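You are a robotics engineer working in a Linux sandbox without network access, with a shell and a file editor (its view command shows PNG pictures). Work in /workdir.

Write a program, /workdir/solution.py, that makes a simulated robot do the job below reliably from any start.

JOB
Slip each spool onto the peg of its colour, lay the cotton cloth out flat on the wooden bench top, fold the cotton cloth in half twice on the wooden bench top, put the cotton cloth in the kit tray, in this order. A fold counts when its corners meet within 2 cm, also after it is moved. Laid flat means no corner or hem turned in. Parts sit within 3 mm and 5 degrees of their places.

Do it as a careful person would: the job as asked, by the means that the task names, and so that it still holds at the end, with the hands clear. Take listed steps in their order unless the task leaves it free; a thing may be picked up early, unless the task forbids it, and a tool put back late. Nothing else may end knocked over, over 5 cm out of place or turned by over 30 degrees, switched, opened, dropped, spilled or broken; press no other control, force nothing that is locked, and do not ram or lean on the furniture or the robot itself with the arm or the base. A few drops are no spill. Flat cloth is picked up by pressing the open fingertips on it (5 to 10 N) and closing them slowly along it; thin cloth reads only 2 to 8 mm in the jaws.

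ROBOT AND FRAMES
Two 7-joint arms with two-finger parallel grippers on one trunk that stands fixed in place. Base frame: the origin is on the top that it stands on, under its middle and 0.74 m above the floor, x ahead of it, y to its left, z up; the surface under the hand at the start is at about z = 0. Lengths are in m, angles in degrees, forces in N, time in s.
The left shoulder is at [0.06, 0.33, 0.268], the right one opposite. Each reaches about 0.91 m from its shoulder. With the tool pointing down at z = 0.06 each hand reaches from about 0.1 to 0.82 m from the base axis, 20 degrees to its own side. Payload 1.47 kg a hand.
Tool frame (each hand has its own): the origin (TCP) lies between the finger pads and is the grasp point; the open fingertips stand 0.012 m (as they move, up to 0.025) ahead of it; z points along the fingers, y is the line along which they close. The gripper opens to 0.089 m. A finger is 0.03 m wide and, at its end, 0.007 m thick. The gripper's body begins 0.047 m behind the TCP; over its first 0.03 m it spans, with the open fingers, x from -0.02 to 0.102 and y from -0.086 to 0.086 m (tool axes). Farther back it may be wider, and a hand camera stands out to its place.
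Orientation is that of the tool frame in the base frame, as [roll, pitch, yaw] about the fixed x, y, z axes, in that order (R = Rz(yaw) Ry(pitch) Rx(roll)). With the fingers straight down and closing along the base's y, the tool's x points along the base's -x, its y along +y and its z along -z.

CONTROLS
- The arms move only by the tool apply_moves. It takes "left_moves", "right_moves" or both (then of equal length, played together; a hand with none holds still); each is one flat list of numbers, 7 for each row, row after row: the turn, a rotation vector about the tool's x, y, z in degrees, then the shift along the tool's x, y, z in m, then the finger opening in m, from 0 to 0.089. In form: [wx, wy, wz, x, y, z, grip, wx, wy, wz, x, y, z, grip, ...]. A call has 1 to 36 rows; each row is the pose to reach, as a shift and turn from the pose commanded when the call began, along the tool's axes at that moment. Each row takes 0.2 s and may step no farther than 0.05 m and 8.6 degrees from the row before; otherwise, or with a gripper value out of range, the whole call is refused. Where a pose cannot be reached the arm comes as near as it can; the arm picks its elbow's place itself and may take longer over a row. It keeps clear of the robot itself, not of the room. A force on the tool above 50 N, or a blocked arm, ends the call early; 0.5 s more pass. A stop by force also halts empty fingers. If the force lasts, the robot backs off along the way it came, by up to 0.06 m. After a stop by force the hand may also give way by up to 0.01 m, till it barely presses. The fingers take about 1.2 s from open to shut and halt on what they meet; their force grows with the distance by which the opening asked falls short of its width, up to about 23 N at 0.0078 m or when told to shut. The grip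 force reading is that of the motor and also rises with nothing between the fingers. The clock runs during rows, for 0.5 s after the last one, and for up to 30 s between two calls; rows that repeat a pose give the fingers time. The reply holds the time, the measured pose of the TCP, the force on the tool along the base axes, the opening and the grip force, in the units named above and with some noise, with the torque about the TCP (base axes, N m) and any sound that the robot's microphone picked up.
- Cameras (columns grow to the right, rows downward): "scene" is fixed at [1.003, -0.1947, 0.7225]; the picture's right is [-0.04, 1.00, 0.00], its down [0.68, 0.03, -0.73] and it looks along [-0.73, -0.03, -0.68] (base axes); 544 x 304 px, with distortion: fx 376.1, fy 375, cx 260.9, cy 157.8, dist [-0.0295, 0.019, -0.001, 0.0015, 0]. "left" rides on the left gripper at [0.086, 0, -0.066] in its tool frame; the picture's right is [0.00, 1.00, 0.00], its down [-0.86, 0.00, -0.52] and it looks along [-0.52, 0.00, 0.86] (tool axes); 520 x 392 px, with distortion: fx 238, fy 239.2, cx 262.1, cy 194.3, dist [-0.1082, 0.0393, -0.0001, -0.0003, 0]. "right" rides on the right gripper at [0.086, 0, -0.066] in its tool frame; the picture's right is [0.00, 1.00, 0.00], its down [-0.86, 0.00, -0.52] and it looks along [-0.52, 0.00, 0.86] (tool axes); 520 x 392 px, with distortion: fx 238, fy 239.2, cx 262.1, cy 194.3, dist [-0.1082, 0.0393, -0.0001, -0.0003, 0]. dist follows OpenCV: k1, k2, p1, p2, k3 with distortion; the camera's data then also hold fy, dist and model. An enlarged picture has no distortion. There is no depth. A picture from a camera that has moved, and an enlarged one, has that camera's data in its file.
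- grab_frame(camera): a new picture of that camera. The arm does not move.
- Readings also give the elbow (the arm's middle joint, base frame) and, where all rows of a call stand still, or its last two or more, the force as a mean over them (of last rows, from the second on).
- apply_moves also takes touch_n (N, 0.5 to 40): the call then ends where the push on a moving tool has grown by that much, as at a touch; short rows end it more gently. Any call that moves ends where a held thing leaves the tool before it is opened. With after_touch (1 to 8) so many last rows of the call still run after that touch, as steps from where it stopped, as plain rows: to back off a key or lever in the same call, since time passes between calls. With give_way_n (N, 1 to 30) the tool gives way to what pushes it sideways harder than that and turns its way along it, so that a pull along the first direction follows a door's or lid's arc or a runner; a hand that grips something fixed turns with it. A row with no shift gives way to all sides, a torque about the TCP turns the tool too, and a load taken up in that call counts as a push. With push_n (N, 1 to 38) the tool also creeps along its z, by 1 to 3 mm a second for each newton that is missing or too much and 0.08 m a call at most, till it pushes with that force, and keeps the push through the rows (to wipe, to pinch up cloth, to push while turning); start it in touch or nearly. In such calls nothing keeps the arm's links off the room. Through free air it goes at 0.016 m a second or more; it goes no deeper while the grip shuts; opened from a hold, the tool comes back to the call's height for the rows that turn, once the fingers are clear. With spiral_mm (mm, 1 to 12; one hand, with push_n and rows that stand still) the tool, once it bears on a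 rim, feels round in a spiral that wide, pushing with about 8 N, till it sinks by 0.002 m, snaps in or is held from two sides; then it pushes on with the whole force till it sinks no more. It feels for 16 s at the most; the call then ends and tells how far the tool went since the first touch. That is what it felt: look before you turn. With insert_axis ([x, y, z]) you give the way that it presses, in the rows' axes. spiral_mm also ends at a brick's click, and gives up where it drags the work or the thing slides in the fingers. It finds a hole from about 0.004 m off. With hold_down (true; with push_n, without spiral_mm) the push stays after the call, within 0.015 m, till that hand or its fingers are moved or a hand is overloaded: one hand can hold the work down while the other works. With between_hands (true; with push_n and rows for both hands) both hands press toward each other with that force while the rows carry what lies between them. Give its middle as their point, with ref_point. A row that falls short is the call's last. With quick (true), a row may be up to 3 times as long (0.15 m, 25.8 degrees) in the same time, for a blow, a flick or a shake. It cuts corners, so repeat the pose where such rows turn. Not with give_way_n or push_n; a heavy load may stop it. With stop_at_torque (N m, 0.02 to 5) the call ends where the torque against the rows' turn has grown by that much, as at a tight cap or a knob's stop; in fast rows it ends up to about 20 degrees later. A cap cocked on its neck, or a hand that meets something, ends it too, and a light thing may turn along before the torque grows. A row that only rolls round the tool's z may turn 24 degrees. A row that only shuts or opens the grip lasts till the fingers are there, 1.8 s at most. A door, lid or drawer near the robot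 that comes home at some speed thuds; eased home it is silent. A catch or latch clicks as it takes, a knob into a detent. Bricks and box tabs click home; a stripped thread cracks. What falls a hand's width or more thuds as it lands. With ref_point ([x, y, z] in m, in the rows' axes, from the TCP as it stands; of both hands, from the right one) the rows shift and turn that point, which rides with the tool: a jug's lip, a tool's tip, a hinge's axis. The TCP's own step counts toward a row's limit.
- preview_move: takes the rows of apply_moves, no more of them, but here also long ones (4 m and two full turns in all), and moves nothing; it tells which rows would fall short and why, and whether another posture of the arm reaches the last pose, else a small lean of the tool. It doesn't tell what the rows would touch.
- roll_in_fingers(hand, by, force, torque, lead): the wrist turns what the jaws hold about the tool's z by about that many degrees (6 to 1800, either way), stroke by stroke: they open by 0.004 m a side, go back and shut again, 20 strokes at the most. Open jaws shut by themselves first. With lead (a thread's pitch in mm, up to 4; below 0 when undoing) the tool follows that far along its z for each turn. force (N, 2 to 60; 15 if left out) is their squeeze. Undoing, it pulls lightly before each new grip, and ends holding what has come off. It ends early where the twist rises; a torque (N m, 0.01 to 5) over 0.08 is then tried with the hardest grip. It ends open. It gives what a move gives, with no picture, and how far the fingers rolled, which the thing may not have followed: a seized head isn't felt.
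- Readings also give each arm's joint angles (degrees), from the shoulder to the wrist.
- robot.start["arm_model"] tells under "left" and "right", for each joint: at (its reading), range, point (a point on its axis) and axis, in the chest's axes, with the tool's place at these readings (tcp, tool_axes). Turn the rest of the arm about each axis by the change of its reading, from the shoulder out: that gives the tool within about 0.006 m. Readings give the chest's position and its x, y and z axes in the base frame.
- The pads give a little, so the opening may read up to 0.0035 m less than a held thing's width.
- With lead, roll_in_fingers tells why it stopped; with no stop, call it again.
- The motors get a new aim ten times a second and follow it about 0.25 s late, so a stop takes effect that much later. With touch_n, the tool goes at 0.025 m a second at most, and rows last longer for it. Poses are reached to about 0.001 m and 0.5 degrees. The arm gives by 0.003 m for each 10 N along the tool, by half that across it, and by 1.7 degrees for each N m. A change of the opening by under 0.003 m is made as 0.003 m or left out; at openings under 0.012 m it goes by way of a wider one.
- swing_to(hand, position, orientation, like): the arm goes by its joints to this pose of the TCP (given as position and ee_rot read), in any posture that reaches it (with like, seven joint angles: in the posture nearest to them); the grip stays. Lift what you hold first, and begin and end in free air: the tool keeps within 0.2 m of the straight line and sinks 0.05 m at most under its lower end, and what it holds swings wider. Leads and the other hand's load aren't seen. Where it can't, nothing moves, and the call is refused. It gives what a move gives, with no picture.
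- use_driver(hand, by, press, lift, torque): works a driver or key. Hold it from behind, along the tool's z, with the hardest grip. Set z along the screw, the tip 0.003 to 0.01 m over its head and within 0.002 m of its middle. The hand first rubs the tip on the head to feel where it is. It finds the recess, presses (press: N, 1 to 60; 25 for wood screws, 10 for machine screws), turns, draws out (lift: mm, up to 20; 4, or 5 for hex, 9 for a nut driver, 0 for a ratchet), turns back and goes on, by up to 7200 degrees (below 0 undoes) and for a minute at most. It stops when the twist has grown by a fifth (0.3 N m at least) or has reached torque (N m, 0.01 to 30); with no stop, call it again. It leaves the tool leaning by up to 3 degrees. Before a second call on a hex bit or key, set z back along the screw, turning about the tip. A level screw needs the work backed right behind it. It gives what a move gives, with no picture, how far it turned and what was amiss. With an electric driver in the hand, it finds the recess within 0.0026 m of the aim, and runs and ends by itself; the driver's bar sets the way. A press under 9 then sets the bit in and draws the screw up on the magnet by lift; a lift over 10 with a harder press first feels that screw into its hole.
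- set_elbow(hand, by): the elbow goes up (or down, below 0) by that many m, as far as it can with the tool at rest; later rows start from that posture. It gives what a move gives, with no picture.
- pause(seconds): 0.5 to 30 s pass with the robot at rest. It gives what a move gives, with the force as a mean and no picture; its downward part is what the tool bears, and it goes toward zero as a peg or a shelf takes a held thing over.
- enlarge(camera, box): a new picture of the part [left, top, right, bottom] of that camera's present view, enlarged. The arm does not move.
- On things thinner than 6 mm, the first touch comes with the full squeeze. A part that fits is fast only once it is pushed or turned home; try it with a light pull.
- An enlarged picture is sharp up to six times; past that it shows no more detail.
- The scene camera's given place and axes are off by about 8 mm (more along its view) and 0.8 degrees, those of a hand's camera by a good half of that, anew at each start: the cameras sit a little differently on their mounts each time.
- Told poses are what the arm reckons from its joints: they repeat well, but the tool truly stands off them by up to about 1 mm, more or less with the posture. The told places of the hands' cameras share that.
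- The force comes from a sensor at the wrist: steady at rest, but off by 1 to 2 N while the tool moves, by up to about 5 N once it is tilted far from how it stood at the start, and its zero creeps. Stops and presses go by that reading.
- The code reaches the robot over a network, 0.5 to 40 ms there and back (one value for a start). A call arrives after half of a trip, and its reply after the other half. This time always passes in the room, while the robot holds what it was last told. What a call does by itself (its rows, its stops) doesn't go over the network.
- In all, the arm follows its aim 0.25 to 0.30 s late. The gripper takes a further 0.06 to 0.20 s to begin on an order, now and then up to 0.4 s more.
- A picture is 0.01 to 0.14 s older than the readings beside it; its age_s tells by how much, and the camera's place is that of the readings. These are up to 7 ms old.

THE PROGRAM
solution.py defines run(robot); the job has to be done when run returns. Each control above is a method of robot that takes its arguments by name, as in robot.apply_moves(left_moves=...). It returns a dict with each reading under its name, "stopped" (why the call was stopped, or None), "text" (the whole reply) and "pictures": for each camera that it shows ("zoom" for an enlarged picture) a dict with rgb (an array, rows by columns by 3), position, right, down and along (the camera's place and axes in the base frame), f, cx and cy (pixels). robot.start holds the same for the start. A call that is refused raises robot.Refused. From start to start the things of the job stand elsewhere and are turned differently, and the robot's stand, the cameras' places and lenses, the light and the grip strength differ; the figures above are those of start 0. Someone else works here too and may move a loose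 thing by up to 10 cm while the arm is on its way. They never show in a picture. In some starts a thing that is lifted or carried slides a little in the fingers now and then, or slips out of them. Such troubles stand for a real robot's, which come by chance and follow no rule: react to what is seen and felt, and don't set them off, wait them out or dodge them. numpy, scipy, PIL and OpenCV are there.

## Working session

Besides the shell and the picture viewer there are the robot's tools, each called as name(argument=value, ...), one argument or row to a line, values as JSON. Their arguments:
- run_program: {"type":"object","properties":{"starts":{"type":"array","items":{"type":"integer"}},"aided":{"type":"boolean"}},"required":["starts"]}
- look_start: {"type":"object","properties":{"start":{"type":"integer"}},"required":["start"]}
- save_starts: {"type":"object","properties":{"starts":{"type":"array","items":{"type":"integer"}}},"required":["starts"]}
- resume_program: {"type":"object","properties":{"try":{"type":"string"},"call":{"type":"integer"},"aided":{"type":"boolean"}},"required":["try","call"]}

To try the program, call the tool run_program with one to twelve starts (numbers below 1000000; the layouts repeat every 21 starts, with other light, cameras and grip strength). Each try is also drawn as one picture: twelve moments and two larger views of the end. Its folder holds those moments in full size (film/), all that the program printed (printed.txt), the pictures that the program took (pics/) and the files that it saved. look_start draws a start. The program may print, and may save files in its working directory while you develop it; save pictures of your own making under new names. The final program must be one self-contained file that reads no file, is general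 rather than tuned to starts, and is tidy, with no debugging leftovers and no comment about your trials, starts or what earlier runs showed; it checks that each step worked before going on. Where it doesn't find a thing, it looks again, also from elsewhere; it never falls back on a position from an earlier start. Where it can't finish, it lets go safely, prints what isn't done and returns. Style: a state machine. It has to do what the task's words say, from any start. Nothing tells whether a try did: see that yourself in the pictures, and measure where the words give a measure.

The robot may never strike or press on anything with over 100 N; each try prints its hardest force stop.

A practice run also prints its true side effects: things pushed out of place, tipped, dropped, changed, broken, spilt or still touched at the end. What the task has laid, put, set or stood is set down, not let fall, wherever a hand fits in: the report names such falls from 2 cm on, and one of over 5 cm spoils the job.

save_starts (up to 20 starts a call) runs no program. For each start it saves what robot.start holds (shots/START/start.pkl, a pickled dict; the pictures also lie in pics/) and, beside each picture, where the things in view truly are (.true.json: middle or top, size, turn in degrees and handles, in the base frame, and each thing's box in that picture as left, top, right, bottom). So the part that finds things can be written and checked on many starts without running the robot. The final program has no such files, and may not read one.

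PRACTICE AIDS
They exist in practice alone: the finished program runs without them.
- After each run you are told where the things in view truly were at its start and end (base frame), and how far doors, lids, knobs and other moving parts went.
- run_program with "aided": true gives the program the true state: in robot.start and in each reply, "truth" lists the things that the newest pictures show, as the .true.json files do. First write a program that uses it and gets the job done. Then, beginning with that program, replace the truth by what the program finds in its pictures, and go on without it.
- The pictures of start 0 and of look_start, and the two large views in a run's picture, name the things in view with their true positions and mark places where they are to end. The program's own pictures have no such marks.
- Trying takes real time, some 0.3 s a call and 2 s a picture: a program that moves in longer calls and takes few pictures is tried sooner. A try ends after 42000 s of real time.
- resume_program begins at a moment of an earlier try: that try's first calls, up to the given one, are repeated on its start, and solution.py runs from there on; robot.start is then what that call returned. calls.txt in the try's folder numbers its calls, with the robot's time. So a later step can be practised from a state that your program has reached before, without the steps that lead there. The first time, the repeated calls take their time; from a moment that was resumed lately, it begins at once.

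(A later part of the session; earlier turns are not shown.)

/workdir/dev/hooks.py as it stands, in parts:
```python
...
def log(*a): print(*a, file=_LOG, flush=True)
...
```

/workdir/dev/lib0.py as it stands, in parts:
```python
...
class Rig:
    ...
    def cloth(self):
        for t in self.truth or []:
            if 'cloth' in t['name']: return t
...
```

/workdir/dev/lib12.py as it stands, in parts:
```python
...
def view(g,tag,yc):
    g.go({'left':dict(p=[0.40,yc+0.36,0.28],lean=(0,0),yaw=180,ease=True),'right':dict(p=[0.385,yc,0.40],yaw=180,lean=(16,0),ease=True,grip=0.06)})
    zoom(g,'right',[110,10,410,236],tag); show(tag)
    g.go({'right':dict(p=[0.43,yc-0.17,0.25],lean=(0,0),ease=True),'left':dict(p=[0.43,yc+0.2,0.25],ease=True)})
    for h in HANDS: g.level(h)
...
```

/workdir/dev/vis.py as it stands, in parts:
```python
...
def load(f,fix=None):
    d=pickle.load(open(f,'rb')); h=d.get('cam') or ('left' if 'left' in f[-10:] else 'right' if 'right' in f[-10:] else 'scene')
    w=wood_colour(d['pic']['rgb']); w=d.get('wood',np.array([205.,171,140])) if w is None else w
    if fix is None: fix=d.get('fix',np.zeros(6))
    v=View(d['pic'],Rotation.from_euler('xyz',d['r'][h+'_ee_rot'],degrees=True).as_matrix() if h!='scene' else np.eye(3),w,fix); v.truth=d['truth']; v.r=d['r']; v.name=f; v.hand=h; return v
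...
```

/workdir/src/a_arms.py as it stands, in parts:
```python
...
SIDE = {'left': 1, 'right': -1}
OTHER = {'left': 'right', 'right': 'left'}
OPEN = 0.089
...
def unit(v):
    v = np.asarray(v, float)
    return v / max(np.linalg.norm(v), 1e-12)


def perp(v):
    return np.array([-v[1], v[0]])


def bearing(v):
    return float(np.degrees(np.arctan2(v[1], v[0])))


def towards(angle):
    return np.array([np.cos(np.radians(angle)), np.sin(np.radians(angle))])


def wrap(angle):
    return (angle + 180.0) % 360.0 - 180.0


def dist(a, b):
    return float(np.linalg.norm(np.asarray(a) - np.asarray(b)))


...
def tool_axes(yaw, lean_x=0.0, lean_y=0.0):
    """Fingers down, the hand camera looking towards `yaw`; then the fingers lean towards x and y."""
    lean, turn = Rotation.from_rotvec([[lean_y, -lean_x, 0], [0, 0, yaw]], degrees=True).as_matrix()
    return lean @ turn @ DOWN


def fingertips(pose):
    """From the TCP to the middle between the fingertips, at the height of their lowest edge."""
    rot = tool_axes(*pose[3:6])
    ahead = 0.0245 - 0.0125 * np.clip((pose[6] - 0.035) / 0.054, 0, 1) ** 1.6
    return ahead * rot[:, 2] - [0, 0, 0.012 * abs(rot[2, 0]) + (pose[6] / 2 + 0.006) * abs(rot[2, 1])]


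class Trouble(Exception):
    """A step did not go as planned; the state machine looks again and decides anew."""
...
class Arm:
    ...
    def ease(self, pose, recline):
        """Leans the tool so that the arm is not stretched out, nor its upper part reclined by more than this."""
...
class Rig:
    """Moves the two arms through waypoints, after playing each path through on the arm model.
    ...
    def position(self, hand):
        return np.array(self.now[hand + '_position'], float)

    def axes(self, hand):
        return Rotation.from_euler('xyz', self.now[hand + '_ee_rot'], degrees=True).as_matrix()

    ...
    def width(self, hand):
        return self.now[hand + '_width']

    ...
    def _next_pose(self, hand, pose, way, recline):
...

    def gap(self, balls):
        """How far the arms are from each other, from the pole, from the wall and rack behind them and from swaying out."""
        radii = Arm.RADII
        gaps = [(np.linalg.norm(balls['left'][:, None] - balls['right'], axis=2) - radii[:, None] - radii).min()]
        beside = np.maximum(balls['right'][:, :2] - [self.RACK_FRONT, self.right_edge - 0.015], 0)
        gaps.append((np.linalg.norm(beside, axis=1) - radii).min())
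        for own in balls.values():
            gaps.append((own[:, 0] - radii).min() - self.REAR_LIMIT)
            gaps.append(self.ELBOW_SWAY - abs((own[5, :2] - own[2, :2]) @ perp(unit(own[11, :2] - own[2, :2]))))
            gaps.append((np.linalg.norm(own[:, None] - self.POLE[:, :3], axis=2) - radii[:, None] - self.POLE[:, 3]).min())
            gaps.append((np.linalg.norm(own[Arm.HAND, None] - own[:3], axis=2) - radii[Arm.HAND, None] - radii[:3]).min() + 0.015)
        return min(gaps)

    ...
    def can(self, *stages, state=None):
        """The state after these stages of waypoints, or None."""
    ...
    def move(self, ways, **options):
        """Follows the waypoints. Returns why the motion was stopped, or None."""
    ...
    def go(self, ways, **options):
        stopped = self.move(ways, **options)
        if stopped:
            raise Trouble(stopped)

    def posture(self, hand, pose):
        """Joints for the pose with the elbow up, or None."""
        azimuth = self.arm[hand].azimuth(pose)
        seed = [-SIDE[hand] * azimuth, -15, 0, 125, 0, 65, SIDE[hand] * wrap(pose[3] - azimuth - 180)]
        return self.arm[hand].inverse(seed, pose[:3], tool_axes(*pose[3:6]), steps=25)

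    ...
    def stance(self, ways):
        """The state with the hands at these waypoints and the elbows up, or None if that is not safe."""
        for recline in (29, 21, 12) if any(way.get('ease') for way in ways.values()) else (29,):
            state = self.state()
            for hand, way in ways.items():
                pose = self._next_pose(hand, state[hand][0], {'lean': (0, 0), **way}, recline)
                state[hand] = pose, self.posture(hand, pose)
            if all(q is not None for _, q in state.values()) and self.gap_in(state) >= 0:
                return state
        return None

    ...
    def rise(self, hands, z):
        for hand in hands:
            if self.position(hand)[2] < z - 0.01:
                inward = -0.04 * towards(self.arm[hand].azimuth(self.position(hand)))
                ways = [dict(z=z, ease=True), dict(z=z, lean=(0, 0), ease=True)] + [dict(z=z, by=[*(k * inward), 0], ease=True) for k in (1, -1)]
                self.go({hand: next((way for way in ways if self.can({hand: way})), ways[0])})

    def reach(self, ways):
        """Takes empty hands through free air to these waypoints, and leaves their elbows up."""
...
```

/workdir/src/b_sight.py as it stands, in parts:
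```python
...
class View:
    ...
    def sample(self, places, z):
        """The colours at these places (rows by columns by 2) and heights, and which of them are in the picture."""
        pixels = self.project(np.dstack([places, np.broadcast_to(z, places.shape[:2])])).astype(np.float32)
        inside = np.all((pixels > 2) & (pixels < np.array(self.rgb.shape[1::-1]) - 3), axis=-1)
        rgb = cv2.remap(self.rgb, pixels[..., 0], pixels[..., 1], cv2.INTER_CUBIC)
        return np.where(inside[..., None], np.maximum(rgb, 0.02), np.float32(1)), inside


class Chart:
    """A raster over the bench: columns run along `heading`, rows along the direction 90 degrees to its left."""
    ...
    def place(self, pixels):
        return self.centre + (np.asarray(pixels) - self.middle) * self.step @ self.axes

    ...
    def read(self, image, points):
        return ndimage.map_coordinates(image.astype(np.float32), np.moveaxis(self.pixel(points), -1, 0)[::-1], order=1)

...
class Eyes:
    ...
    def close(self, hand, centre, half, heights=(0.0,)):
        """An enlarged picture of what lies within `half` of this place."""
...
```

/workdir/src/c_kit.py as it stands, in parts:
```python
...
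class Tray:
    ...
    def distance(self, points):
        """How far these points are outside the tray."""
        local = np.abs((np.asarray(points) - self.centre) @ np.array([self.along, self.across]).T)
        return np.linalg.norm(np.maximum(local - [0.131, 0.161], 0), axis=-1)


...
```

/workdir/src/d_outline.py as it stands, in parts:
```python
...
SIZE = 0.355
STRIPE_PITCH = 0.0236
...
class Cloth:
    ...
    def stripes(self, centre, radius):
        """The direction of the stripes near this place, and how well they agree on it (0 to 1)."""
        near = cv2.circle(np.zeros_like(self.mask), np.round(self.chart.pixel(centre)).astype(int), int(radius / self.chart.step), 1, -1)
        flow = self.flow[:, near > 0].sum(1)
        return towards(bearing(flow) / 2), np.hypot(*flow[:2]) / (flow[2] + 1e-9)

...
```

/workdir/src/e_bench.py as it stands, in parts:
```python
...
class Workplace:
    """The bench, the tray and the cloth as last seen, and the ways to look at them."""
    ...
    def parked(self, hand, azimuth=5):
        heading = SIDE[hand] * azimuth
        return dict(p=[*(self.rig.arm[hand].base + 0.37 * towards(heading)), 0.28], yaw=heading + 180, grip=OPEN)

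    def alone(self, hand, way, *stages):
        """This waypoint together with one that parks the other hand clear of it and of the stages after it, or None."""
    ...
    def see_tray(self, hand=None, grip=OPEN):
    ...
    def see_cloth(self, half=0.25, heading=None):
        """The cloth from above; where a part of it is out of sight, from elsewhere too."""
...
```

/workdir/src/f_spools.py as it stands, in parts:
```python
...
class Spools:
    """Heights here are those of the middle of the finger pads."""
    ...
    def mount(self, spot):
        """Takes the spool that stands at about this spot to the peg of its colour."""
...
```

```bash
cd /workdir; cat >> src/d_outline.py <<'E'

    def rectangle(self, short, long, gap):
        """The corners (anticlockwise), if the cloth fills a rectangle whose shorter and longer sides lie in these ranges."""
        frame = self.frame()
        if frame is None or self.cut.any():
            return None
        corners, gaps = frame
        sides = np.sort(np.linalg.norm(corners - np.roll(corners, 1, axis=0), axis=1))
        fits = short[0] <= sides[0] and sides[1] <= short[1] and long[0] <= sides[2] and sides[3] <= long[1]
        filled = self.area / cv2.contourArea(corners.astype(np.float32))
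        return corners if fits and gaps.max() <= gap and filled > 0.95 else None


def stripe_crest(view, place, across):
    """How far the middle of the nearest white stripe lies from this place, in the direction `across`."""
    chart = Chart(place, [0.04, 0.013], 0.001, bearing(across))
    rgb = view.sample(chart.points, 0.005)[0]
    white = np.log(rgb[..., 0] / rgb[..., 2]).mean(0)
    weight = np.hanning(len(white))
    offsets = (np.arange(len(white)) - chart.middle[0]) * chart.step
    wave = np.sum(weight * (white - np.average(white, weights=weight)) * np.exp(2j * np.pi * offsets / STRIPE_PITCH))
    return np.angle(wave) * STRIPE_PITCH / (2 * np.pi)
E
cat > src/g_cloth.py <<'E'


# ---------------------------------------------------------------- handling the cloth

def abreast(middle, heading, span, z, yaws, lean=(0, 0), splay=None, **more):
    """Waypoints for both hands, `span` apart along `heading` (from right to left); yaws count from that heading."""
    across = towards(heading)
    return {h: dict(p=[*(middle + SIDE[h] * across * span / 2), z], yaw=heading + yaws[h],
                    lean=np.array(lean) - SIDE[h] * (splay[h] if splay else 0) * across, **more) for h in HANDS}


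def in_turn(*steps):
    return {hand: [step[hand] for step in steps] for hand in steps[0]}


def both(*ways):
    return {hand: list(ways) for hand in HANDS}


def at_height(way, z, **more):
    return dict(way, tip=[*way['tip'][:2], z], **more)


def leftwards(heading):
    """The heading square to this one that points to the left arm's side."""
    return wrap(heading + 90 if abs(wrap(heading)) <= 90 else heading - 90)


class Fingers:
    """Pinching cloth up from the bench, and letting go of it."""
    JAWS = 0.05
    ONE_LAYER = 0.0014

    def __init__(self, rig, place):
        self.rig, self.place = rig, place

    def grips(self, hand, spot, closing, jaws=JAWS):
        """The ways to stand the open fingers on this spot, closing along this heading, each with its cost."""
        found, azimuth = [], self.rig.arm[hand].azimuth(spot)
        for yaw, lean in itertools.product((closing + 90, closing - 90), (0, 12, -12, 24, -24)):
            way = dict(tip=[*(spot + 0.008 * np.sign(lean) * towards(yaw)), 0.008], yaw=yaw, lean=lean * towards(yaw), grip=jaws)
            pose = self.rig.pose_at(hand, way)
            if self.rig.posture(hand, pose) is not None:
                found.append((abs(lean) / 12 + abs(wrap(yaw - azimuth - 180)) / 200, way))
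        return sorted(found, key=lambda grip: grip[0])

    def stances(self, grips):
        """The safe ways to use one of these grips for each hand at once, the cheapest first, with the state of the arms in them."""
        tried = collections.Counter()
        for picks in sorted(itertools.product(*grips.values()), key=lambda picks: sum(cost for cost, _ in picks)):
            ways = {hand: way for hand, (_, way) in zip(grips, picks)}
            yaws = tuple(way['yaw'] for way in ways.values())
            state = tried[yaws] < 1 and self.rig.stance(self.hover(ways))
            state = state and self.rig.can(self.descent(ways), state=state)
            if state:
                tried[yaws] += 1
                yield ways, state

    @staticmethod
    def hover(ways):
        return {hand: at_height(way, 0.075, ease=True) for hand, way in ways.items()}

    @staticmethod
    def descent(ways):
        return {hand: [at_height(way, 0.022), way] for hand, way in ways.items()}

    def pinch(self, ways, deeper):
        """From above these waypoints, pinches the cloth up. A hand that stays empty tries again, shifted by `deeper`."""
        rig = self.rig
        for attempt in range(3):
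            rig.go(self.descent(ways))
            rig.move({h: [dict(rows=5), dict(grip=0.0)] for h in ways}, push_n=7)
            if any(rig.width(h) > 0.018 for h in ways):
                rig.move({h: [dict(rows=2, grip=rig.width(h) * (rig.width(h) > 0.018)), dict(grip=0.0)] for h in ways}, push_n=7)
            rig.move({h: dict(by=[0, 0, 0.014], grip=0.0, rows=2) for h in ways})
            ways = {h: dict(way, tip=np.add(way['tip'], [*deeper[h], 0]), grip=way['grip'] + 0.006)
                    for h, way in ways.items() if rig.width(h) < self.ONE_LAYER}
            if not ways:
                return
            rig.move({h: [dict(grip=way['grip']), at_height(way, 0.03)] for h, way in ways.items()})
        raise Trouble('the fingers did not get hold of the cloth')

    def check_hold(self, hands=HANDS):
        if any(self.rig.width(hand) < 0.001 for hand in hands):
            raise Trouble('the cloth slipped out of the fingers')

    def let_go(self, towards_place):
        """Lowers whatever cloth is still held onto the bench, opens the fingers and lifts the hands off."""
        rig = self.rig
        shut = [hand for hand in HANDS if rig.grip[hand] < 0.004]
        if shut:
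            middle = np.mean([rig.position(hand) for hand in shut], axis=0)
            for share in (1, 0.5, 0) if middle[2] > 0.12 else ():
                ways = {h: [dict(by=[*(share * (towards_place - middle[:2])), 0], ease=True), dict(z=0.08, ease=True)] for h in shut}
                if rig.can(ways):
                    rig.move(ways)
                    break
            ways = {h: dict(z=0.034, step=0.005, ease=True) for h in shut}
            if rig.can(ways):
                rig.move(ways, touch_n=5)
            rig.move({hand: dict(grip=0.03, rows=2) for hand in shut})
        rig.rise(HANDS, 0.12)


class Spreading:
    """Lays the cloth flat: hangs it from the two corners of a hem, draws it onto the bench and smooths those corners out."""
    TAUT = 0.327

    def __init__(self, rig, place, fingers):
        self.rig, self.place, self.fingers = rig, place, fingers
        self.lead = None

    def stations(self, heading):
        def cost(centres, turned):
            t, across = towards(turned), towards(leftwards(turned))
            strain = sum(weight * self.place.strain(hand, centres + s * t + SIDE[hand] * across * self.TAUT / 2)
                         for hand in HANDS for s, weight in ((-0.215, 0.5), (-0.147, 1), (0.147, 1)))
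            return strain + 0.001 * abs(turned - heading) + 0.1 * np.linalg.norm(centres - [0.41, -0.07], axis=1)

        return self.place.stations(-0.205, 0.18, 0.18, heading + np.array([0, -8, 8, -15, 15, -25, 25]), cost)

    def home(self):
        stations = self.stations(0)
        if not stations:
            raise Trouble('no room for the cloth on the bench')
        return stations[0][0]

    @staticmethod
    def spot(corner, first):
        """Where to pinch the first or second corner of a hem, and the heading from there out over the hem."""
        bisector, turn = bearing(corner.inward + corner.onward), 45 if first else -45
        inset = 0.014 if corner.clean > 0.4 else 0.022
        return corner.place + inset * towards(bisector - turn) + (Fingers.JAWS / 2 + 0.005) * towards(bisector + turn), bisector + turn + 180

    def spread(self, cloth):
        """Lays the cloth by its likeliest hem; if both hands cannot get at that, draws one corner nearer."""
        def worth(hem):
            outward = -perp(unit(hem[2].place - hem[1].place))
            return hem[0] - (0 if self.lead is None else 0.2 * outward @ self.lead)

        hems = sorted(cloth.hems(), key=worth, reverse=True)
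        for hem in hems[:3]:
            if worth(hem) > worth(hems[0]) - 0.5 and self.lay_by(*hem[1:]):
                return True
        home, pulls = self.home(), []
        if hems:
            ends = self.share_out(*hems[0][1:])[1]
            for hand in sorted(HANDS, key=lambda h: -self.awkward(h, ends[h][0].place)):
                pulls.append((*ends[hand], home + [-0.04, 0.14 * SIDE[hand]]))
        pulls += [(corner, True, home) for corner in sorted(cloth.corners(), key=lambda corner: -corner.clean)]
        if not any(self.draw(*pull) for pull in pulls):
            raise Trouble('no corner of the cloth is in reach')
        return False

    def awkward(self, hand, place):
        return self.place.strain(hand, place, 0.26, 0.6) + self.place.strain(OTHER[hand], place, 0.28, np.inf)

    @staticmethod
    def share_out(a, b):
        """The heading to lay the cloth in so that this hem leads, and the corner for each hand."""
        if b.place[1] > a.place[1]:
            return 0, dict(left=(b, False), right=(a, True))
        return 180, dict(left=(a, True), right=(b, False))

    def lay_by(self, a, b):
        rig, fingers = self.rig, self.fingers
        base_heading, ends = self.share_out(a, b)
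        spots = {hand: self.spot(*ends[hand]) for hand in HANDS}
        span = np.clip(dist(spots['left'][0], spots['right'][0]), 0.19, 0.29)
        stances = list(fingers.stances({hand: fingers.grips(hand, *spots[hand]) for hand in HANDS}))
        for (centre, heading), (ways, state) in itertools.product(self.stations(base_heading)[:10], stances):
            across, t = leftwards(heading), towards(heading)
            yaws = {h: ways[h]['yaw'] + heading - spots[h][1] - across for h in HANDS}
            hang = in_turn({h: dict(z=0.1, grip=0.0, ease=True) for h in HANDS}, abreast(centre - 0.06 * t, across, span, 0.375, yaws, ease=True))
            stretch = {'left': dict(by=[*((0.345 - span) * towards(across)), 0], ease=True)}
            if rig.can(hang, stretch, self.lay_path(centre, heading, yaws, self.TAUT), state=state):
                break
        else:
            return False
        rig.reach(fingers.hover(ways))
        fingers.pinch(ways, {h: 0.005 * unit(corner.inward + corner.onward) for h, (corner, _) in ends.items()})
        rig.go(hang)
        for force in (1.2, 2.5):
            fingers.check_hold()
            if span < 0.3:
                rig.move({'left': dict(by=[*((0.345 - span) * towards(across)), 0], ease=True)}, touch_n=force)
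                span = dist(rig.position('left'), rig.position('right'))
        rig.go(self.lay_path(centre, heading, yaws, span - 0.003))
        rig.move(both(dict(grip=0.02, by=[*(0.008 * t), 0.002], rows=2), dict(by=[0, 0, 0.04]), dict(z=0.11, lean=(0, 0), ease=True)))
        self.place.cloth_at, self.lead = centre, t
        return True

    @staticmethod
    def lay_path(centre, heading, yaws, span):
        def at(s, z, lean, **more):
            return abreast(centre + s * towards(heading), leftwards(heading), span, z, yaws, lean * towards(heading), ease=True, **more)

        return in_turn(at(-0.215, 0.365, 0, step=0.025), at(-0.215, 0.365, 0, rows=6), at(-0.195, 0.335, 0, step=0.02),
                       at(-0.145, 0.305, 0, step=0.025), at(0.1, 0.075, 22, step=0.035), at(0.1, 0.028, 22, step=0.02))

    def draw(self, corner, first, target):
        """Draws a corner towards the target with one hand."""
        rig, fingers = self.rig, self.fingers
        inward = unit(corner.inward + corner.onward)
        spots = [self.spot(corner, first), self.spot(corner, not first), (corner.place + 0.03 * inward, bearing(inward) + 90)]
        t = unit(target - corner.place)
        end = corner.place + t * np.clip(0.6 * dist(target, corner.place), 0.1, 0.28)
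        turn = np.clip(wrap(bearing(t) - bearing(-inward)), -50, 50)
        options = [(cost + 0.5 * rank, hand, way) for rank, spot in enumerate(spots) for hand in HANDS for cost, way in fingers.grips(hand, *spot)]
        for (_, hand, way), share in itertools.product(sorted(options, key=lambda option: option[0]), (1, 0)):
            yaw = way['yaw'] + share * turn
            path = {hand: [dict(z=0.07, grip=0.0, step=0.02, ease=True),
                           dict(p=[*(end - 0.04 * t), 0.07], yaw=yaw, lean=(0, 0), step=0.025, ease=True),
                           dict(p=[*end, 0.031], step=0.02, ease=True)]}
            ways = self.place.alone(hand, fingers.hover({hand: way})[hand], fingers.descent({hand: way}), path)
            if ways:
                rig.reach(ways)
                fingers.pinch({hand: way}, {hand: 0.005 * inward})
                rig.go(path)
                rig.move({hand: [dict(grip=0.025, rows=2), dict(z=0.11, ease=True)]})
                self.place.cloth_at, self.lead = (self.place.cloth_at + end) / 2, None
                return True
        return False

    def smooth(self, cloth):
        """Slides the leading corners to where they belong. Returns False if the cloth does not lie well enough for that."""
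        rig, frame = self.rig, cloth.frame()
        if frame is None:
            return False
        corners, gaps = frame
        order = np.argsort(corners @ self.lead)
        rear = dict(zip(('right', 'left'), sorted(corners[order[:2]], key=lambda corner: corner[1])))
        across = unit(rear['left'] - rear['right'])
        t = unit(sum(way * np.sign(way @ self.lead) for way in (perp(across), cloth.stripes(cloth.centre, 0.15)[0])))
        ideal = {h: rear[h] + SIZE * t for h in HANDS}
        real = {h: cloth.outline[np.linalg.norm(cloth.outline - ideal[h], axis=1).argmin()] for h in HANDS}
        if gaps[order[:2]].max() > 0.012 or dist(*rear.values()) < 0.335 or max(dist(real[h], ideal[h]) for h in HANDS) > 0.085:
            return False
        starts = {h: real[h] - 0.013 * t - 0.016 * SIDE[h] * across for h in HANDS}
        slides = {h: ideal[h] - real[h] + 0.005 * t + 0.004 * SIDE[h] * across for h in HANDS}
        slide = {h: [dict(rows=4), dict(by=[*slides[h], 0], step=0.008, rows=3)] for h in HANDS}
        for turns in itertools.product((0, 180, 90, -90), repeat=2):
            ways = {}
            for h, turn in zip(HANDS, turns):
                yaw = bearing(-t * np.sign(t[0])) + turn
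                leans = [rig.arm[h].ease(np.array([*spot, 0.03, yaw, 0, 0, 0]), 21)[4:6] for spot in (starts[h], starts[h] + slides[h])]
                ways[h] = dict(tip=[*starts[h], 0.007], yaw=yaw, lean=max(leans, key=np.linalg.norm), grip=0.006, step=0.03)
            state = rig.stance(Fingers.hover(ways))
            if state and rig.can(Fingers.descent(ways), slide, state=state):
                rig.reach(Fingers.hover(ways))
                rig.go(Fingers.descent(ways))
                rig.move(slide, push_n=4)
                rig.move(both(dict(by=[0, 0, 0.02]), dict(z=0.11, ease=True)))
                return True
        return False
E
cat > src/h_folds.py <<'E'


class Folding:
    """Folds the cloth by pinching it up along its middle line and drawing the hanging halves onto the bench, crease first."""
    HEM_INSET, CREASE_SIDE = 0.024, 0.137
    ALL_LAYERS = (0.0028, 0.009)

    def __init__(self, rig, place, fingers):
        self.rig, self.place, self.fingers = rig, place, fingers
        self.lead = self.across = self.crest = self.middle_corner = None

    @staticmethod
    def lay_path(middle, heading, span, yaws, end, lead, turned, profile, splay=None):
        """Lifts the cloth, turns the pair of hands to the heading `turned`, and lays it along `profile` (distance to go, height, lean)."""
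        t = towards(lead)
        start, top = end - profile[0][0] * t, profile[0][1] + 0.015
        count = 1 + int(abs(turned - heading) / 15)
        carry = [abreast(middle + (start - middle) * share ** 2, heading + (turned - heading) * share, span, top, yaws,
                         splay=splay, grip=0.0, step=0.028, ease=True) for share in np.linspace(0, 1, count + 1)]
        lay = [abreast(end - s * t, turned, span, z, yaws, lean * t, splay, step=0.022, ease=lean > -6, rows=1 if k else 5)
               for k, (s, z, lean) in enumerate(profile)]
        return in_turn(*carry), in_turn(*lay)

    def first(self, cloth, corners):
        """Folds the flat cloth across its stripes."""
        rig, fingers = self.rig, self.fingers
        run = cloth.stripes(cloth.centre, 0.12)[0]
        middles = (corners + np.roll(corners, 1, axis=0)) / 2
        right, left = sorted(max((middles[::2], middles[1::2]), key=lambda ends: abs((ends[0] - ends[1]) @ perp(run))), key=lambda end: end[1])
        across, middle, span = unit(left - right), (left + right) / 2, dist(left, right) - 0.032
        heading = bearing(across)
        grips = {h: fingers.grips(h, middle + SIDE[h] * across * span / 2, heading + 90, 0.045) for h in HANDS}
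        stances = list(fingers.stances(grips))
        profile = [(0.235, 0.195, 0), (0.145, 0.168, 0), (0.085, 0.125, -6), (0.015, 0.048, -20), (0, 0.028, -20)]
        for (centre, lead), (ways, state) in itertools.product(self.first_stations(heading), stances):
            t, turned = towards(lead), heading + wrap(2 * (lead + 90 - heading)) / 2
            yaws = {h: ways[h]['yaw'] - heading for h in HANDS}
            carry, lay = self.lay_path(middle, heading, span - 0.003, yaws, centre + t * SIZE / 4, lead, turned, profile)
            if rig.can(carry, lay, state=state):
                break
        else:
            raise Trouble('no way to make the first fold')
        self.crest = stripe_crest(cloth.view, middle, across)
        rig.reach(fingers.hover(ways))
        fingers.pinch(ways, {h: -0.004 * SIDE[h] * across for h in HANDS})
        rig.go(carry)
        fingers.check_hold()
        rig.go(lay)
        rig.move(both(dict(grip=0.02), dict(by=[*(0.035 * t), 0.008], rows=3), dict(z=0.12, lean=(0, 0), ease=True)))
        self.place.cloth_at, self.lead, self.across = centre, t, towards(turned)

    def first_stations(self, heading):
        """Where to lay the halved cloth so that both hands can then stand close together on its middle."""
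        def cost(centres, lead):
            t, across = towards(lead), towards(heading + wrap(2 * (lead + 90 - heading)) / 2)
            strain = sum(self.place.strain(h, centres + s * t + SIDE[h] * 0.16 * across, 0.26) for h in HANDS for s in (-0.147, 0.089))
            strain += sum(self.place.strain(h, centres, 0.33, 0.6) for h in HANDS)
            return strain + 0.001 * abs(wrap(2 * (lead - 52))) + 0.03 * (t[1] < 0) + 0.1 * np.linalg.norm(centres - [0.42, -0.12], axis=1)

        def workable(centre, lead):
            return self.astride(centre - towards(lead) * SIZE / 4, towards(lead)) is not None

        stations = self.place.stations(-0.165, 0.1, 0.185, range(-173, 180, 15), cost)
        return itertools.islice((station for station in stations if workable(*station)), 14)

    def astride(self, hem, axis):
        """Waypoints for both hands back to back on the line from this point of the open hems towards the crease, or None."""
        for inner in sorted(HANDS, key=lambda h: -SIDE[h] * axis[1]):
            ways = {h: dict(tip=[*(hem + depth * axis), 0.006], yaw=bearing(way * axis), lean=splay * way * axis, grip=OPEN)
                    for h, depth, way, splay in ((inner, self.CREASE_SIDE, -1, 3), (OTHER[inner], self.HEM_INSET, 1, 11))}
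            state = self.rig.stance(self.hover(ways))
            state = state and self.rig.can(Fingers.descent(ways), state=state)
            if state:
                return inner, ways, state
        return None

    @staticmethod
    def hover(ways):
        return {h: dict(way, tip=[*(way['tip'][:2] - 0.015 * towards(way['yaw'])), 0.075], lean=way['lean'] + 3 * towards(way['yaw']))
                for h, way in ways.items()}

    def second(self, corners):
        """Folds the halved cloth along its middle stripe."""
        rig, fingers = self.rig, self.fingers
        middles = sorted((corners + np.roll(corners, 1, axis=0)) / 2, key=lambda middle: middle @ self.lead)
        hem, axis = middles[0], unit(middles[-1] - middles[0])
        across = perp(axis) * np.sign(perp(axis) @ self.across)
        found = self.astride(hem, axis)
        if found is None:
            raise Trouble('no way to make the second fold')
        inner, ways, state = found
        station = self.second_station(inner, ways, state)
        rig.reach(self.hover(ways))
        for hand, way in ways.items():
            spot = way['tip'][:2] + 0.01 * towards(way['yaw'])
            crest = stripe_crest(self.place.eyes.close(hand, spot, 0.05), spot, across)
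            way['tip'] = np.add(way['tip'], [*(across * wrap((crest - self.crest) * 360 / STRIPE_PITCH) * STRIPE_PITCH / 360), 0])
        self.gather(ways)
        carry, lay = self.second_path(inner, rig.state(), *station)
        rig.go(carry)
        fingers.check_hold()
        rig.go(lay)
        centre, lead = station
        outward = unit(rig.position(inner)[:2] - rig.position(OTHER[inner])[:2])
        rig.move({h: [dict(grip=0.028), dict(by=-0.04 * rig.axes(h)[:, 2], rows=3), dict(z=0.12, lean=outward * (-12 if h == inner else 12))]
                  for h in HANDS})
        self.place.cloth_at, self.lead = centre, towards(lead)
        self.middle_corner = unit(self.lead + outward)

    def gather(self, ways):
        """Pinches both layers up: a wide stroke starts a wrinkle in the lower one, a narrow one raises it."""
        rig = self.rig

        def at(z, grip):
            return {h: at_height(way, z, grip=grip) for h, way in ways.items()}

        rig.go(in_turn(at(0.024, OPEN), at(0.012, OPEN), at(0.006, OPEN)))
        rig.move(both(dict(rows=6), dict(grip=0.067)), push_n=7)
        rig.move(in_turn(at(0.022, 0.085), at(0.026, 0.04), at(0.026, 0.04), at(0.014, 0.04), at(0.006, 0.04)))
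        rig.move(both(dict(rows=6), dict(grip=0.018)), push_n=7)
        rig.move({h: [dict(z=0.0045 - fingertips(np.r_[rig.pose(h)[:6], 0.0])[2], rows=2), dict(grip=0.0)] for h in HANDS})
        rig.move(both(dict(by=[0, 0, 0.012], grip=0.0, rows=2)))
        if not all(self.ALL_LAYERS[0] <= rig.width(h) <= self.ALL_LAYERS[1] for h in HANDS):
            rig.move(in_turn(at(0.008, 0.0), at(0.006, 0.02)))
            rig.move(both(dict(rows=3), dict(grip=0.07, rows=8)), push_n=7)
            raise Trouble('the fingers did not get both layers')

    def second_path(self, inner, state, centre, lead):
        left, right = (state[h][0][:2] for h in HANDS)
        heading = bearing(left - right)
        turned = heading + wrap(2 * (lead + 90 - heading)) / 2
        end = centre + 0.08 * towards(lead) - 0.009 * SIDE[inner] * towards(turned)
        profile = [(0.285, 0.195, 0), (0.15, 0.156, 0), (0.1, 0.132, -3), (0.045, 0.085, -12), (0.015, 0.051, -20), (0, 0.031, -20)]
        return self.lay_path((left + right) / 2, heading, dist(left, right) - 0.001, dict(left=180, right=0), end, lead, turned,
                             profile, {inner: 3, OTHER[inner]: 11})

    def second_station(self, inner, ways, state):
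        """Where to lay the packet so that its closed corner points to the tray."""
        heading = bearing(np.subtract(ways['left']['tip'], ways['right']['tip']))

        def cost(centres, lead):
            t, turn = towards(lead), wrap(2 * (lead + 90 - heading)) / 2
            corner = unit(t + SIDE[inner] * towards(heading + turn))
            onward = self.place.tray.bay - centres
            far = np.linalg.norm(onward, axis=1)
            strain = sum(self.place.strain(h, centres + s * t, 0.3, 0.62) for h in HANDS for s in (-0.2, 0.08))
            return strain + 0.3 * (1 - onward @ corner / far) + 0.0005 * abs(turn) + 0.1 * abs(far - 0.4)

        for station in self.place.stations(-0.2, 0.1, 0.1, range(-180, 180, 10), cost)[:60]:
            if self.rig.can(*self.second_path(inner, state, *station), state=state):
                return station
        raise Trouble('no way to lay the second fold')


class Stowing:
    """Takes the folded cloth by its standing crease, near the closed corner, and draws it into the tray."""
    TRAIL, REACH = 0.16, 0.095

    def __init__(self, rig, place, fingers):
        self.rig, self.place, self.fingers = rig, place, fingers

    def trail(self, points, heading):
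        """The hand's places along this path with the heading of the cloth that trails it, and the sharpest angle of pull."""
        track, sharpest = [], 0.0
        for a, b in zip(points, points[1:]):
            count = 1 + int(dist(a, b) / 0.03)
            sharpest = max(sharpest, abs(wrap(bearing(b - a) - heading)))
            for k in range(1, count + 1):
                heading += np.degrees(np.sin(np.radians(bearing(b - a) - heading)) * dist(a, b) / count / self.TRAIL)
                track.append([*(a + (b - a) * k / count), heading])
        return np.array(track), sharpest

    def tracks(self, start, heading):
        """Tracks that leave the cloth in the middle of the large compartment, the best first, each with the height to draw it at."""
        tray, found = self.place.tray, []
        for approach, leg in itertools.product(range(-180, 180, 15), (0.12, 0.2)):
            final = approach
            for _ in range(4):
                goal = tray.bay + self.REACH * towards(final)
                track, sharpest = self.trail([start, goal - leg * towards(approach), goal], heading)
                final = track[-1, 2]
            middles = track[:, :2] - self.REACH * towards(track[:, 2]).T
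            pegs = np.linalg.norm(middles[:, None] - list(tray.pegs.values()), axis=2).min()
            askew = abs((final - bearing(tray.along)) % 90 - 45)
            overhang = max(middles[:, 0].max() + 0.1 - self.place.front, 0)
            if sharpest < 100:
                cost = (askew / 20) ** 2 + (sharpest / 60) ** 2 + 0.05 * len(track) + 15 * max(0.13 - pegs, 0) + 20 * overhang
                found.append((cost, track, 0.1 if pegs < 0.1 else 0.072))
        return [option[1:] for option in sorted(found, key=lambda option: option[0])]

    def stow(self, cloth, corners, middle_corner):
        """Returns the direction in which the closed corner then points."""
        rig = self.rig
        k = int(np.argmax(corners @ middle_corner))
        run = cloth.stripes(cloth.centre, 0.06)[0]
        crease, other = sorted((unit(corners[(k + step) % 4] - corners[k]) for step in (1, -1)), key=lambda edge: -abs(edge @ run))
        out = -perp(crease) * np.sign(perp(crease) @ other)
        heading, start = bearing(out - crease), corners[k] + 0.04 * crease - 0.006 * out
        for (track, z), hand, flip in itertools.product(self.tracks(start, heading)[:12], HANDS, (0, 180)):
            grip = dict(p=[*start, 0.034], yaw=bearing(crease) + flip, lean=-20 * out + 3 * crease, grip=0.04)
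            back = -tool_axes(grip['yaw'], *grip['lean'])[:, 2]
            descent = {hand: [dict(grip, by=0.03 * back), dict(grip, step=0.015)]}
            slant = 0.45 * wrap(bearing(out) - heading)
            path = [dict(z=0.072, grip=0.0, step=0.02)]
            path += [dict(p=[x, y, z], yaw=grip['yaw'] + now - heading, lean=-25 * towards(now + slant), ease=True) for x, y, now in track]
            path[-2]['p'][2] = 0.065
            path[-1] = dict(path[-1], tip=[*(track[-1, :2] - 0.01 * towards(track[-1, 2])), 0.012], step=0.015)
            ways = self.place.alone(hand, dict(grip, by=0.08 * back), descent, {hand: path})
            if ways:
                break
        else:
            raise Trouble('no way to draw the cloth into the tray')
        rig.reach(ways)
        rig.go(descent)
        rig.move({hand: [dict(rows=1), dict(grip=0.0, z=0.03, rows=4), dict(rows=2)]})
        rig.move({hand: dict(by=[0, 0, 0.015], grip=0.0, rows=2)})
        if rig.width(hand) < 0.003:
            raise Trouble('the fingers did not get hold of the crease')
        rig.go({hand: path})
        rig.move({hand: [dict(grip=0.03, rows=2), dict(by=[0, 0, 0.03], rows=2), dict(z=0.14, lean=(0, 0), ease=True)]})
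        self.place.cloth_at = self.place.tray.bay
        return towards(track[-1, 2])
E
cat > src/i_job.py <<'E'


# ---------------------------------------------------------------- the state machine

class Job:
    """Each state is a method that does one step and returns the name of the next state."""
    LIMITS = dict(survey=3, mount_spools=8, inspect=40, spread=9, smooth=9, fold_once=4, fold_twice=7, stow=4, finish=2)

    def __init__(self, robot):
        self.rig = Rig(robot)
        self.place = Workplace(self.rig)
        self.fingers = Fingers(self.rig, self.place)
        self.spreading, self.folding, self.stowing = (part(self.rig, self.place, self.fingers) for part in (Spreading, Folding, Stowing))
        self.visits = collections.Counter()
        self.cloth = self.corners = None
        self.folds, self.smooths_left, self.failures = 0, 0, 0
        self.done = dict.fromkeys(('spools on their pegs', 'cloth folded twice', 'cloth in the tray'), False)

    def survey(self):
        self.place.survey(aside=0.03 * (self.visits['survey'] - 1))
        return 'mount_spools'

    def mount_spools(self):
        self.place.see_tray()
        tray = self.place.tray
        self.done['spools on their pegs'] = len(tray.filled) == len(tray.pegs)
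        if self.done['spools on their pegs']:
            return 'inspect'
        if not tray.loose:
            raise Trouble('a spool is missing')
        spools = Spools(self.rig, self.place)
        self.rig.reach({OTHER[spools.hand]: self.place.parked(OTHER[spools.hand])})
        while tray.loose:
            spools.mount(tray.loose.pop(0))
        return 'mount_spools'

    def inspect(self):
        """Looks at the cloth, checks the step before and picks the next one."""
        lead = self.folding.lead if self.folds else self.spreading.lead
        self.cloth = self.place.see_cloth((0.25, 0.24, 0.17)[self.folds], None if lead is None else bearing(lead))
        shape = [((0.341, 0.38), (0.341, 0.38), 0.009), ((0.16, 0.195), (0.335, 0.38), 0.016), ((0.14, 0.21), (0.14, 0.21), 0.035)][self.folds]
        self.corners = self.cloth.rectangle(*shape)
        if self.corners is None or self.failures >= 3:
            if self.folds:
                self.folds, self.spreading.lead = 0, self.folding.lead
            self.done['cloth folded twice'] = False
            return 'smooth' if self.smooths_left else 'spread'
        self.smooths_left = 0
        if self.folds < 2:
            return ('fold_once', 'fold_twice')[self.folds]
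        self.done['cloth folded twice'] = True
        self.done['cloth in the tray'] = self.place.tray.distance(self.cloth.outline).max() == 0
        return 'finish' if self.done['cloth in the tray'] else 'stow'

    def spread(self):
        self.failures = 0
        self.smooths_left = 2 if self.spreading.spread(self.cloth) else 0
        return 'inspect'

    def smooth(self):
        self.smooths_left -= 1
        if self.spreading.smooth(self.cloth):
            return 'inspect'
        self.smooths_left = 0
        return 'spread'

    def fold_once(self):
        self.folding.first(self.cloth, self.corners)
        self.folds, self.failures = 1, 0
        return 'inspect'

    def fold_twice(self):
        self.folding.second(self.corners)
        self.folds, self.failures = 2, 0
        return 'inspect'

    def stow(self):
        self.folding.middle_corner = self.stowing.stow(self.cloth, self.corners, self.folding.middle_corner)
        return 'inspect'

    def finish(self):
        self.rig.reach({hand: self.place.parked(hand) for hand in HANDS})
        return None

    def recover(self, state):
        """Lets go of what is held, and returns the state to go on with."""
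        self.failures += 1
        with contextlib.suppress(Trouble):
            if state in ('survey', 'mount_spools'):
                self.failures = 0
                self.rig.rise(HANDS, 0.13)
            else:
                self.fingers.let_go(self.spreading.home())
        return state if state in ('survey', 'mount_spools', 'finish') else 'inspect'

    def run(self):
        state = 'survey'
        while state and self.visits[state] < self.LIMITS[state]:
            self.visits[state] += 1
            try:
                state = getattr(self, state)()
            except Trouble as trouble:
                print(f'{state}: {trouble}')
                state = self.recover(state)
        missing = [part for part, done in self.done.items() if not done]
        print('Not done: ' + ', '.join(missing) if missing else 'The job is done.')


def run(robot):
    Job(robot).run()
E
python3 - <<'E'
p='/workdir/src/a_arms.py'; s=open(p).read()
s=s.replace('''    def gap(self, balls):''','''    def pose_at(self, hand, way, recline=29):
        """The pose at a waypoint, whatever the pose before it."""
        return self._next_pose(hand, np.r_[self.pose(hand)[:4], 0, 0, self.grip[hand]], way, recline)

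    def gap(self, balls):''')
s=s.replace("pose = self._next_pose(hand, state[hand][0], {'lean': (0, 0), **way}, recline)","pose = self.pose_at(hand, way, recline)")
open(p,'w').write(s)
E
python3 -c "
import pickle;d=pickle.load(open('/workdir/shots/1/start.pkl','rb'));print(d.keys());print({k:v for k,v in d['pictures']['left'].items() if k!='rgb'})
import glob;d=pickle.load(open('/workdir/runs/008_start1/k004_tray_zleft.pkl','rb'));print({k:v for k,v in d['pic'].items() if k!='rgb'},d['pic']['rgb'].shape); print(d['truth'])"
```

```text
dict_keys(['stopped', 'text', 'time_s', 'left_position', 'left_ee_rot', 'left_force', 'left_ft_torque', 'left_width', 'left_gripper_force', 'left_joint angles', 'left_elbow', 'right_position', 'right_ee_rot', 'right_force', 'right_ft_torque', 'right_width', 'right_gripper_force', 'right_joint angles', 'right_elbow', 'chest position', 'chest axes', 'pictures', 'arm_model'])
{'position': array([0.3529, 0.4665, 0.3631]), 'right': array([ 3.4e-03,  1.0e+00, -6.0e-04]), 'down': array([ 0.8562, -0.0027,  0.5167]), 'along': array([ 0.5167, -0.0023, -0.8562]), 'f': 238.0, 'cx': 262.1, 'cy': 194.3, 'fy': 239.2, 'dist': array([-1.082e-01,  3.930e-02, -1.000e-04, -3.000e-04,  0.000e+00]), 'model': 'radial', 'age_s': 0.042}
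{'position': array([0.4081, 0.3765, 0.388 ]), 'right': array([ 0.0863, -0.9962,  0.0086]), 'down': array([-0.9582, -0.0806,  0.2747]), 'along': array([-0.2728, -0.032 , -0.9615]), 'f': 382.7, 'cx': 263.4, 'cy': 319.8, 'age_s': 0.046} (392, 520, 3)
[{'name': 'twine spool', 'centre': [0.298, 0.312, 0.027], 'size': [0.034, 0.034, 0.042], 'yaw': 86.0, 'tilt': 0, 'foot_top_z': [0.006, 0.048]}, {'name': 'twine spool', 'centre': [0.398, 0.315, 0.027], 'size': [0.034, 0.034, 0.042], 'yaw': 86.0, 'tilt': 0, 'foot_top_z': [0.006, 0.048]}, {'name': 'twine spool', 'centre': [0.316, 0.441, 0.027], 'size': [0.034, 0.034, 0.042], 'yaw': 86.0, 'tilt': 0, 'foot_top_z': [0.006, 0.048]}, {'name': 'twine spool', 'centre': [0.414, 0.41, 0.027], 'size': [0.034, 0.034, 0.042], 'yaw': 86.0, 'tilt': 0, 'foot_top_z': [0.006, 0.048]}, {'name': 'cotton cloth', 'centre': [0.325, -0.259, 0.025], 'corners': [[0.426, -0.19, 0.001], [0.306, -0.126, 0.017], [0.217, -0.312, 0.001], [0.4, -0.356, 0.001]], 'top_z': 0.082, 'own_corners': [[0.236, -0.337, 0.003], [0.325, -0.317, 0.025], [0.4, -0.356, 0.001], [0.31, -0.148, 0.001]], 'lies_open': 0.26}, {'name': 'wooden bench top', 'top': [0.218, 0.23, 0.0], 'size': [1.4, 0.805], 'yaw': 90.0}, {'name': 'kit tray', 'top': [0.36, 0.368, 0.006], 'size': [0.25, 0.247], 'yaw': -94.0}, {'name': 'kit tray', 'centre': [0.391, 0.366, 0.025], 'size': [0.262, 0.322, 0.05], 'yaw': -94.0, 'tilt': 0, 'foot_top_z': [0.0, 0.05]}]
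```

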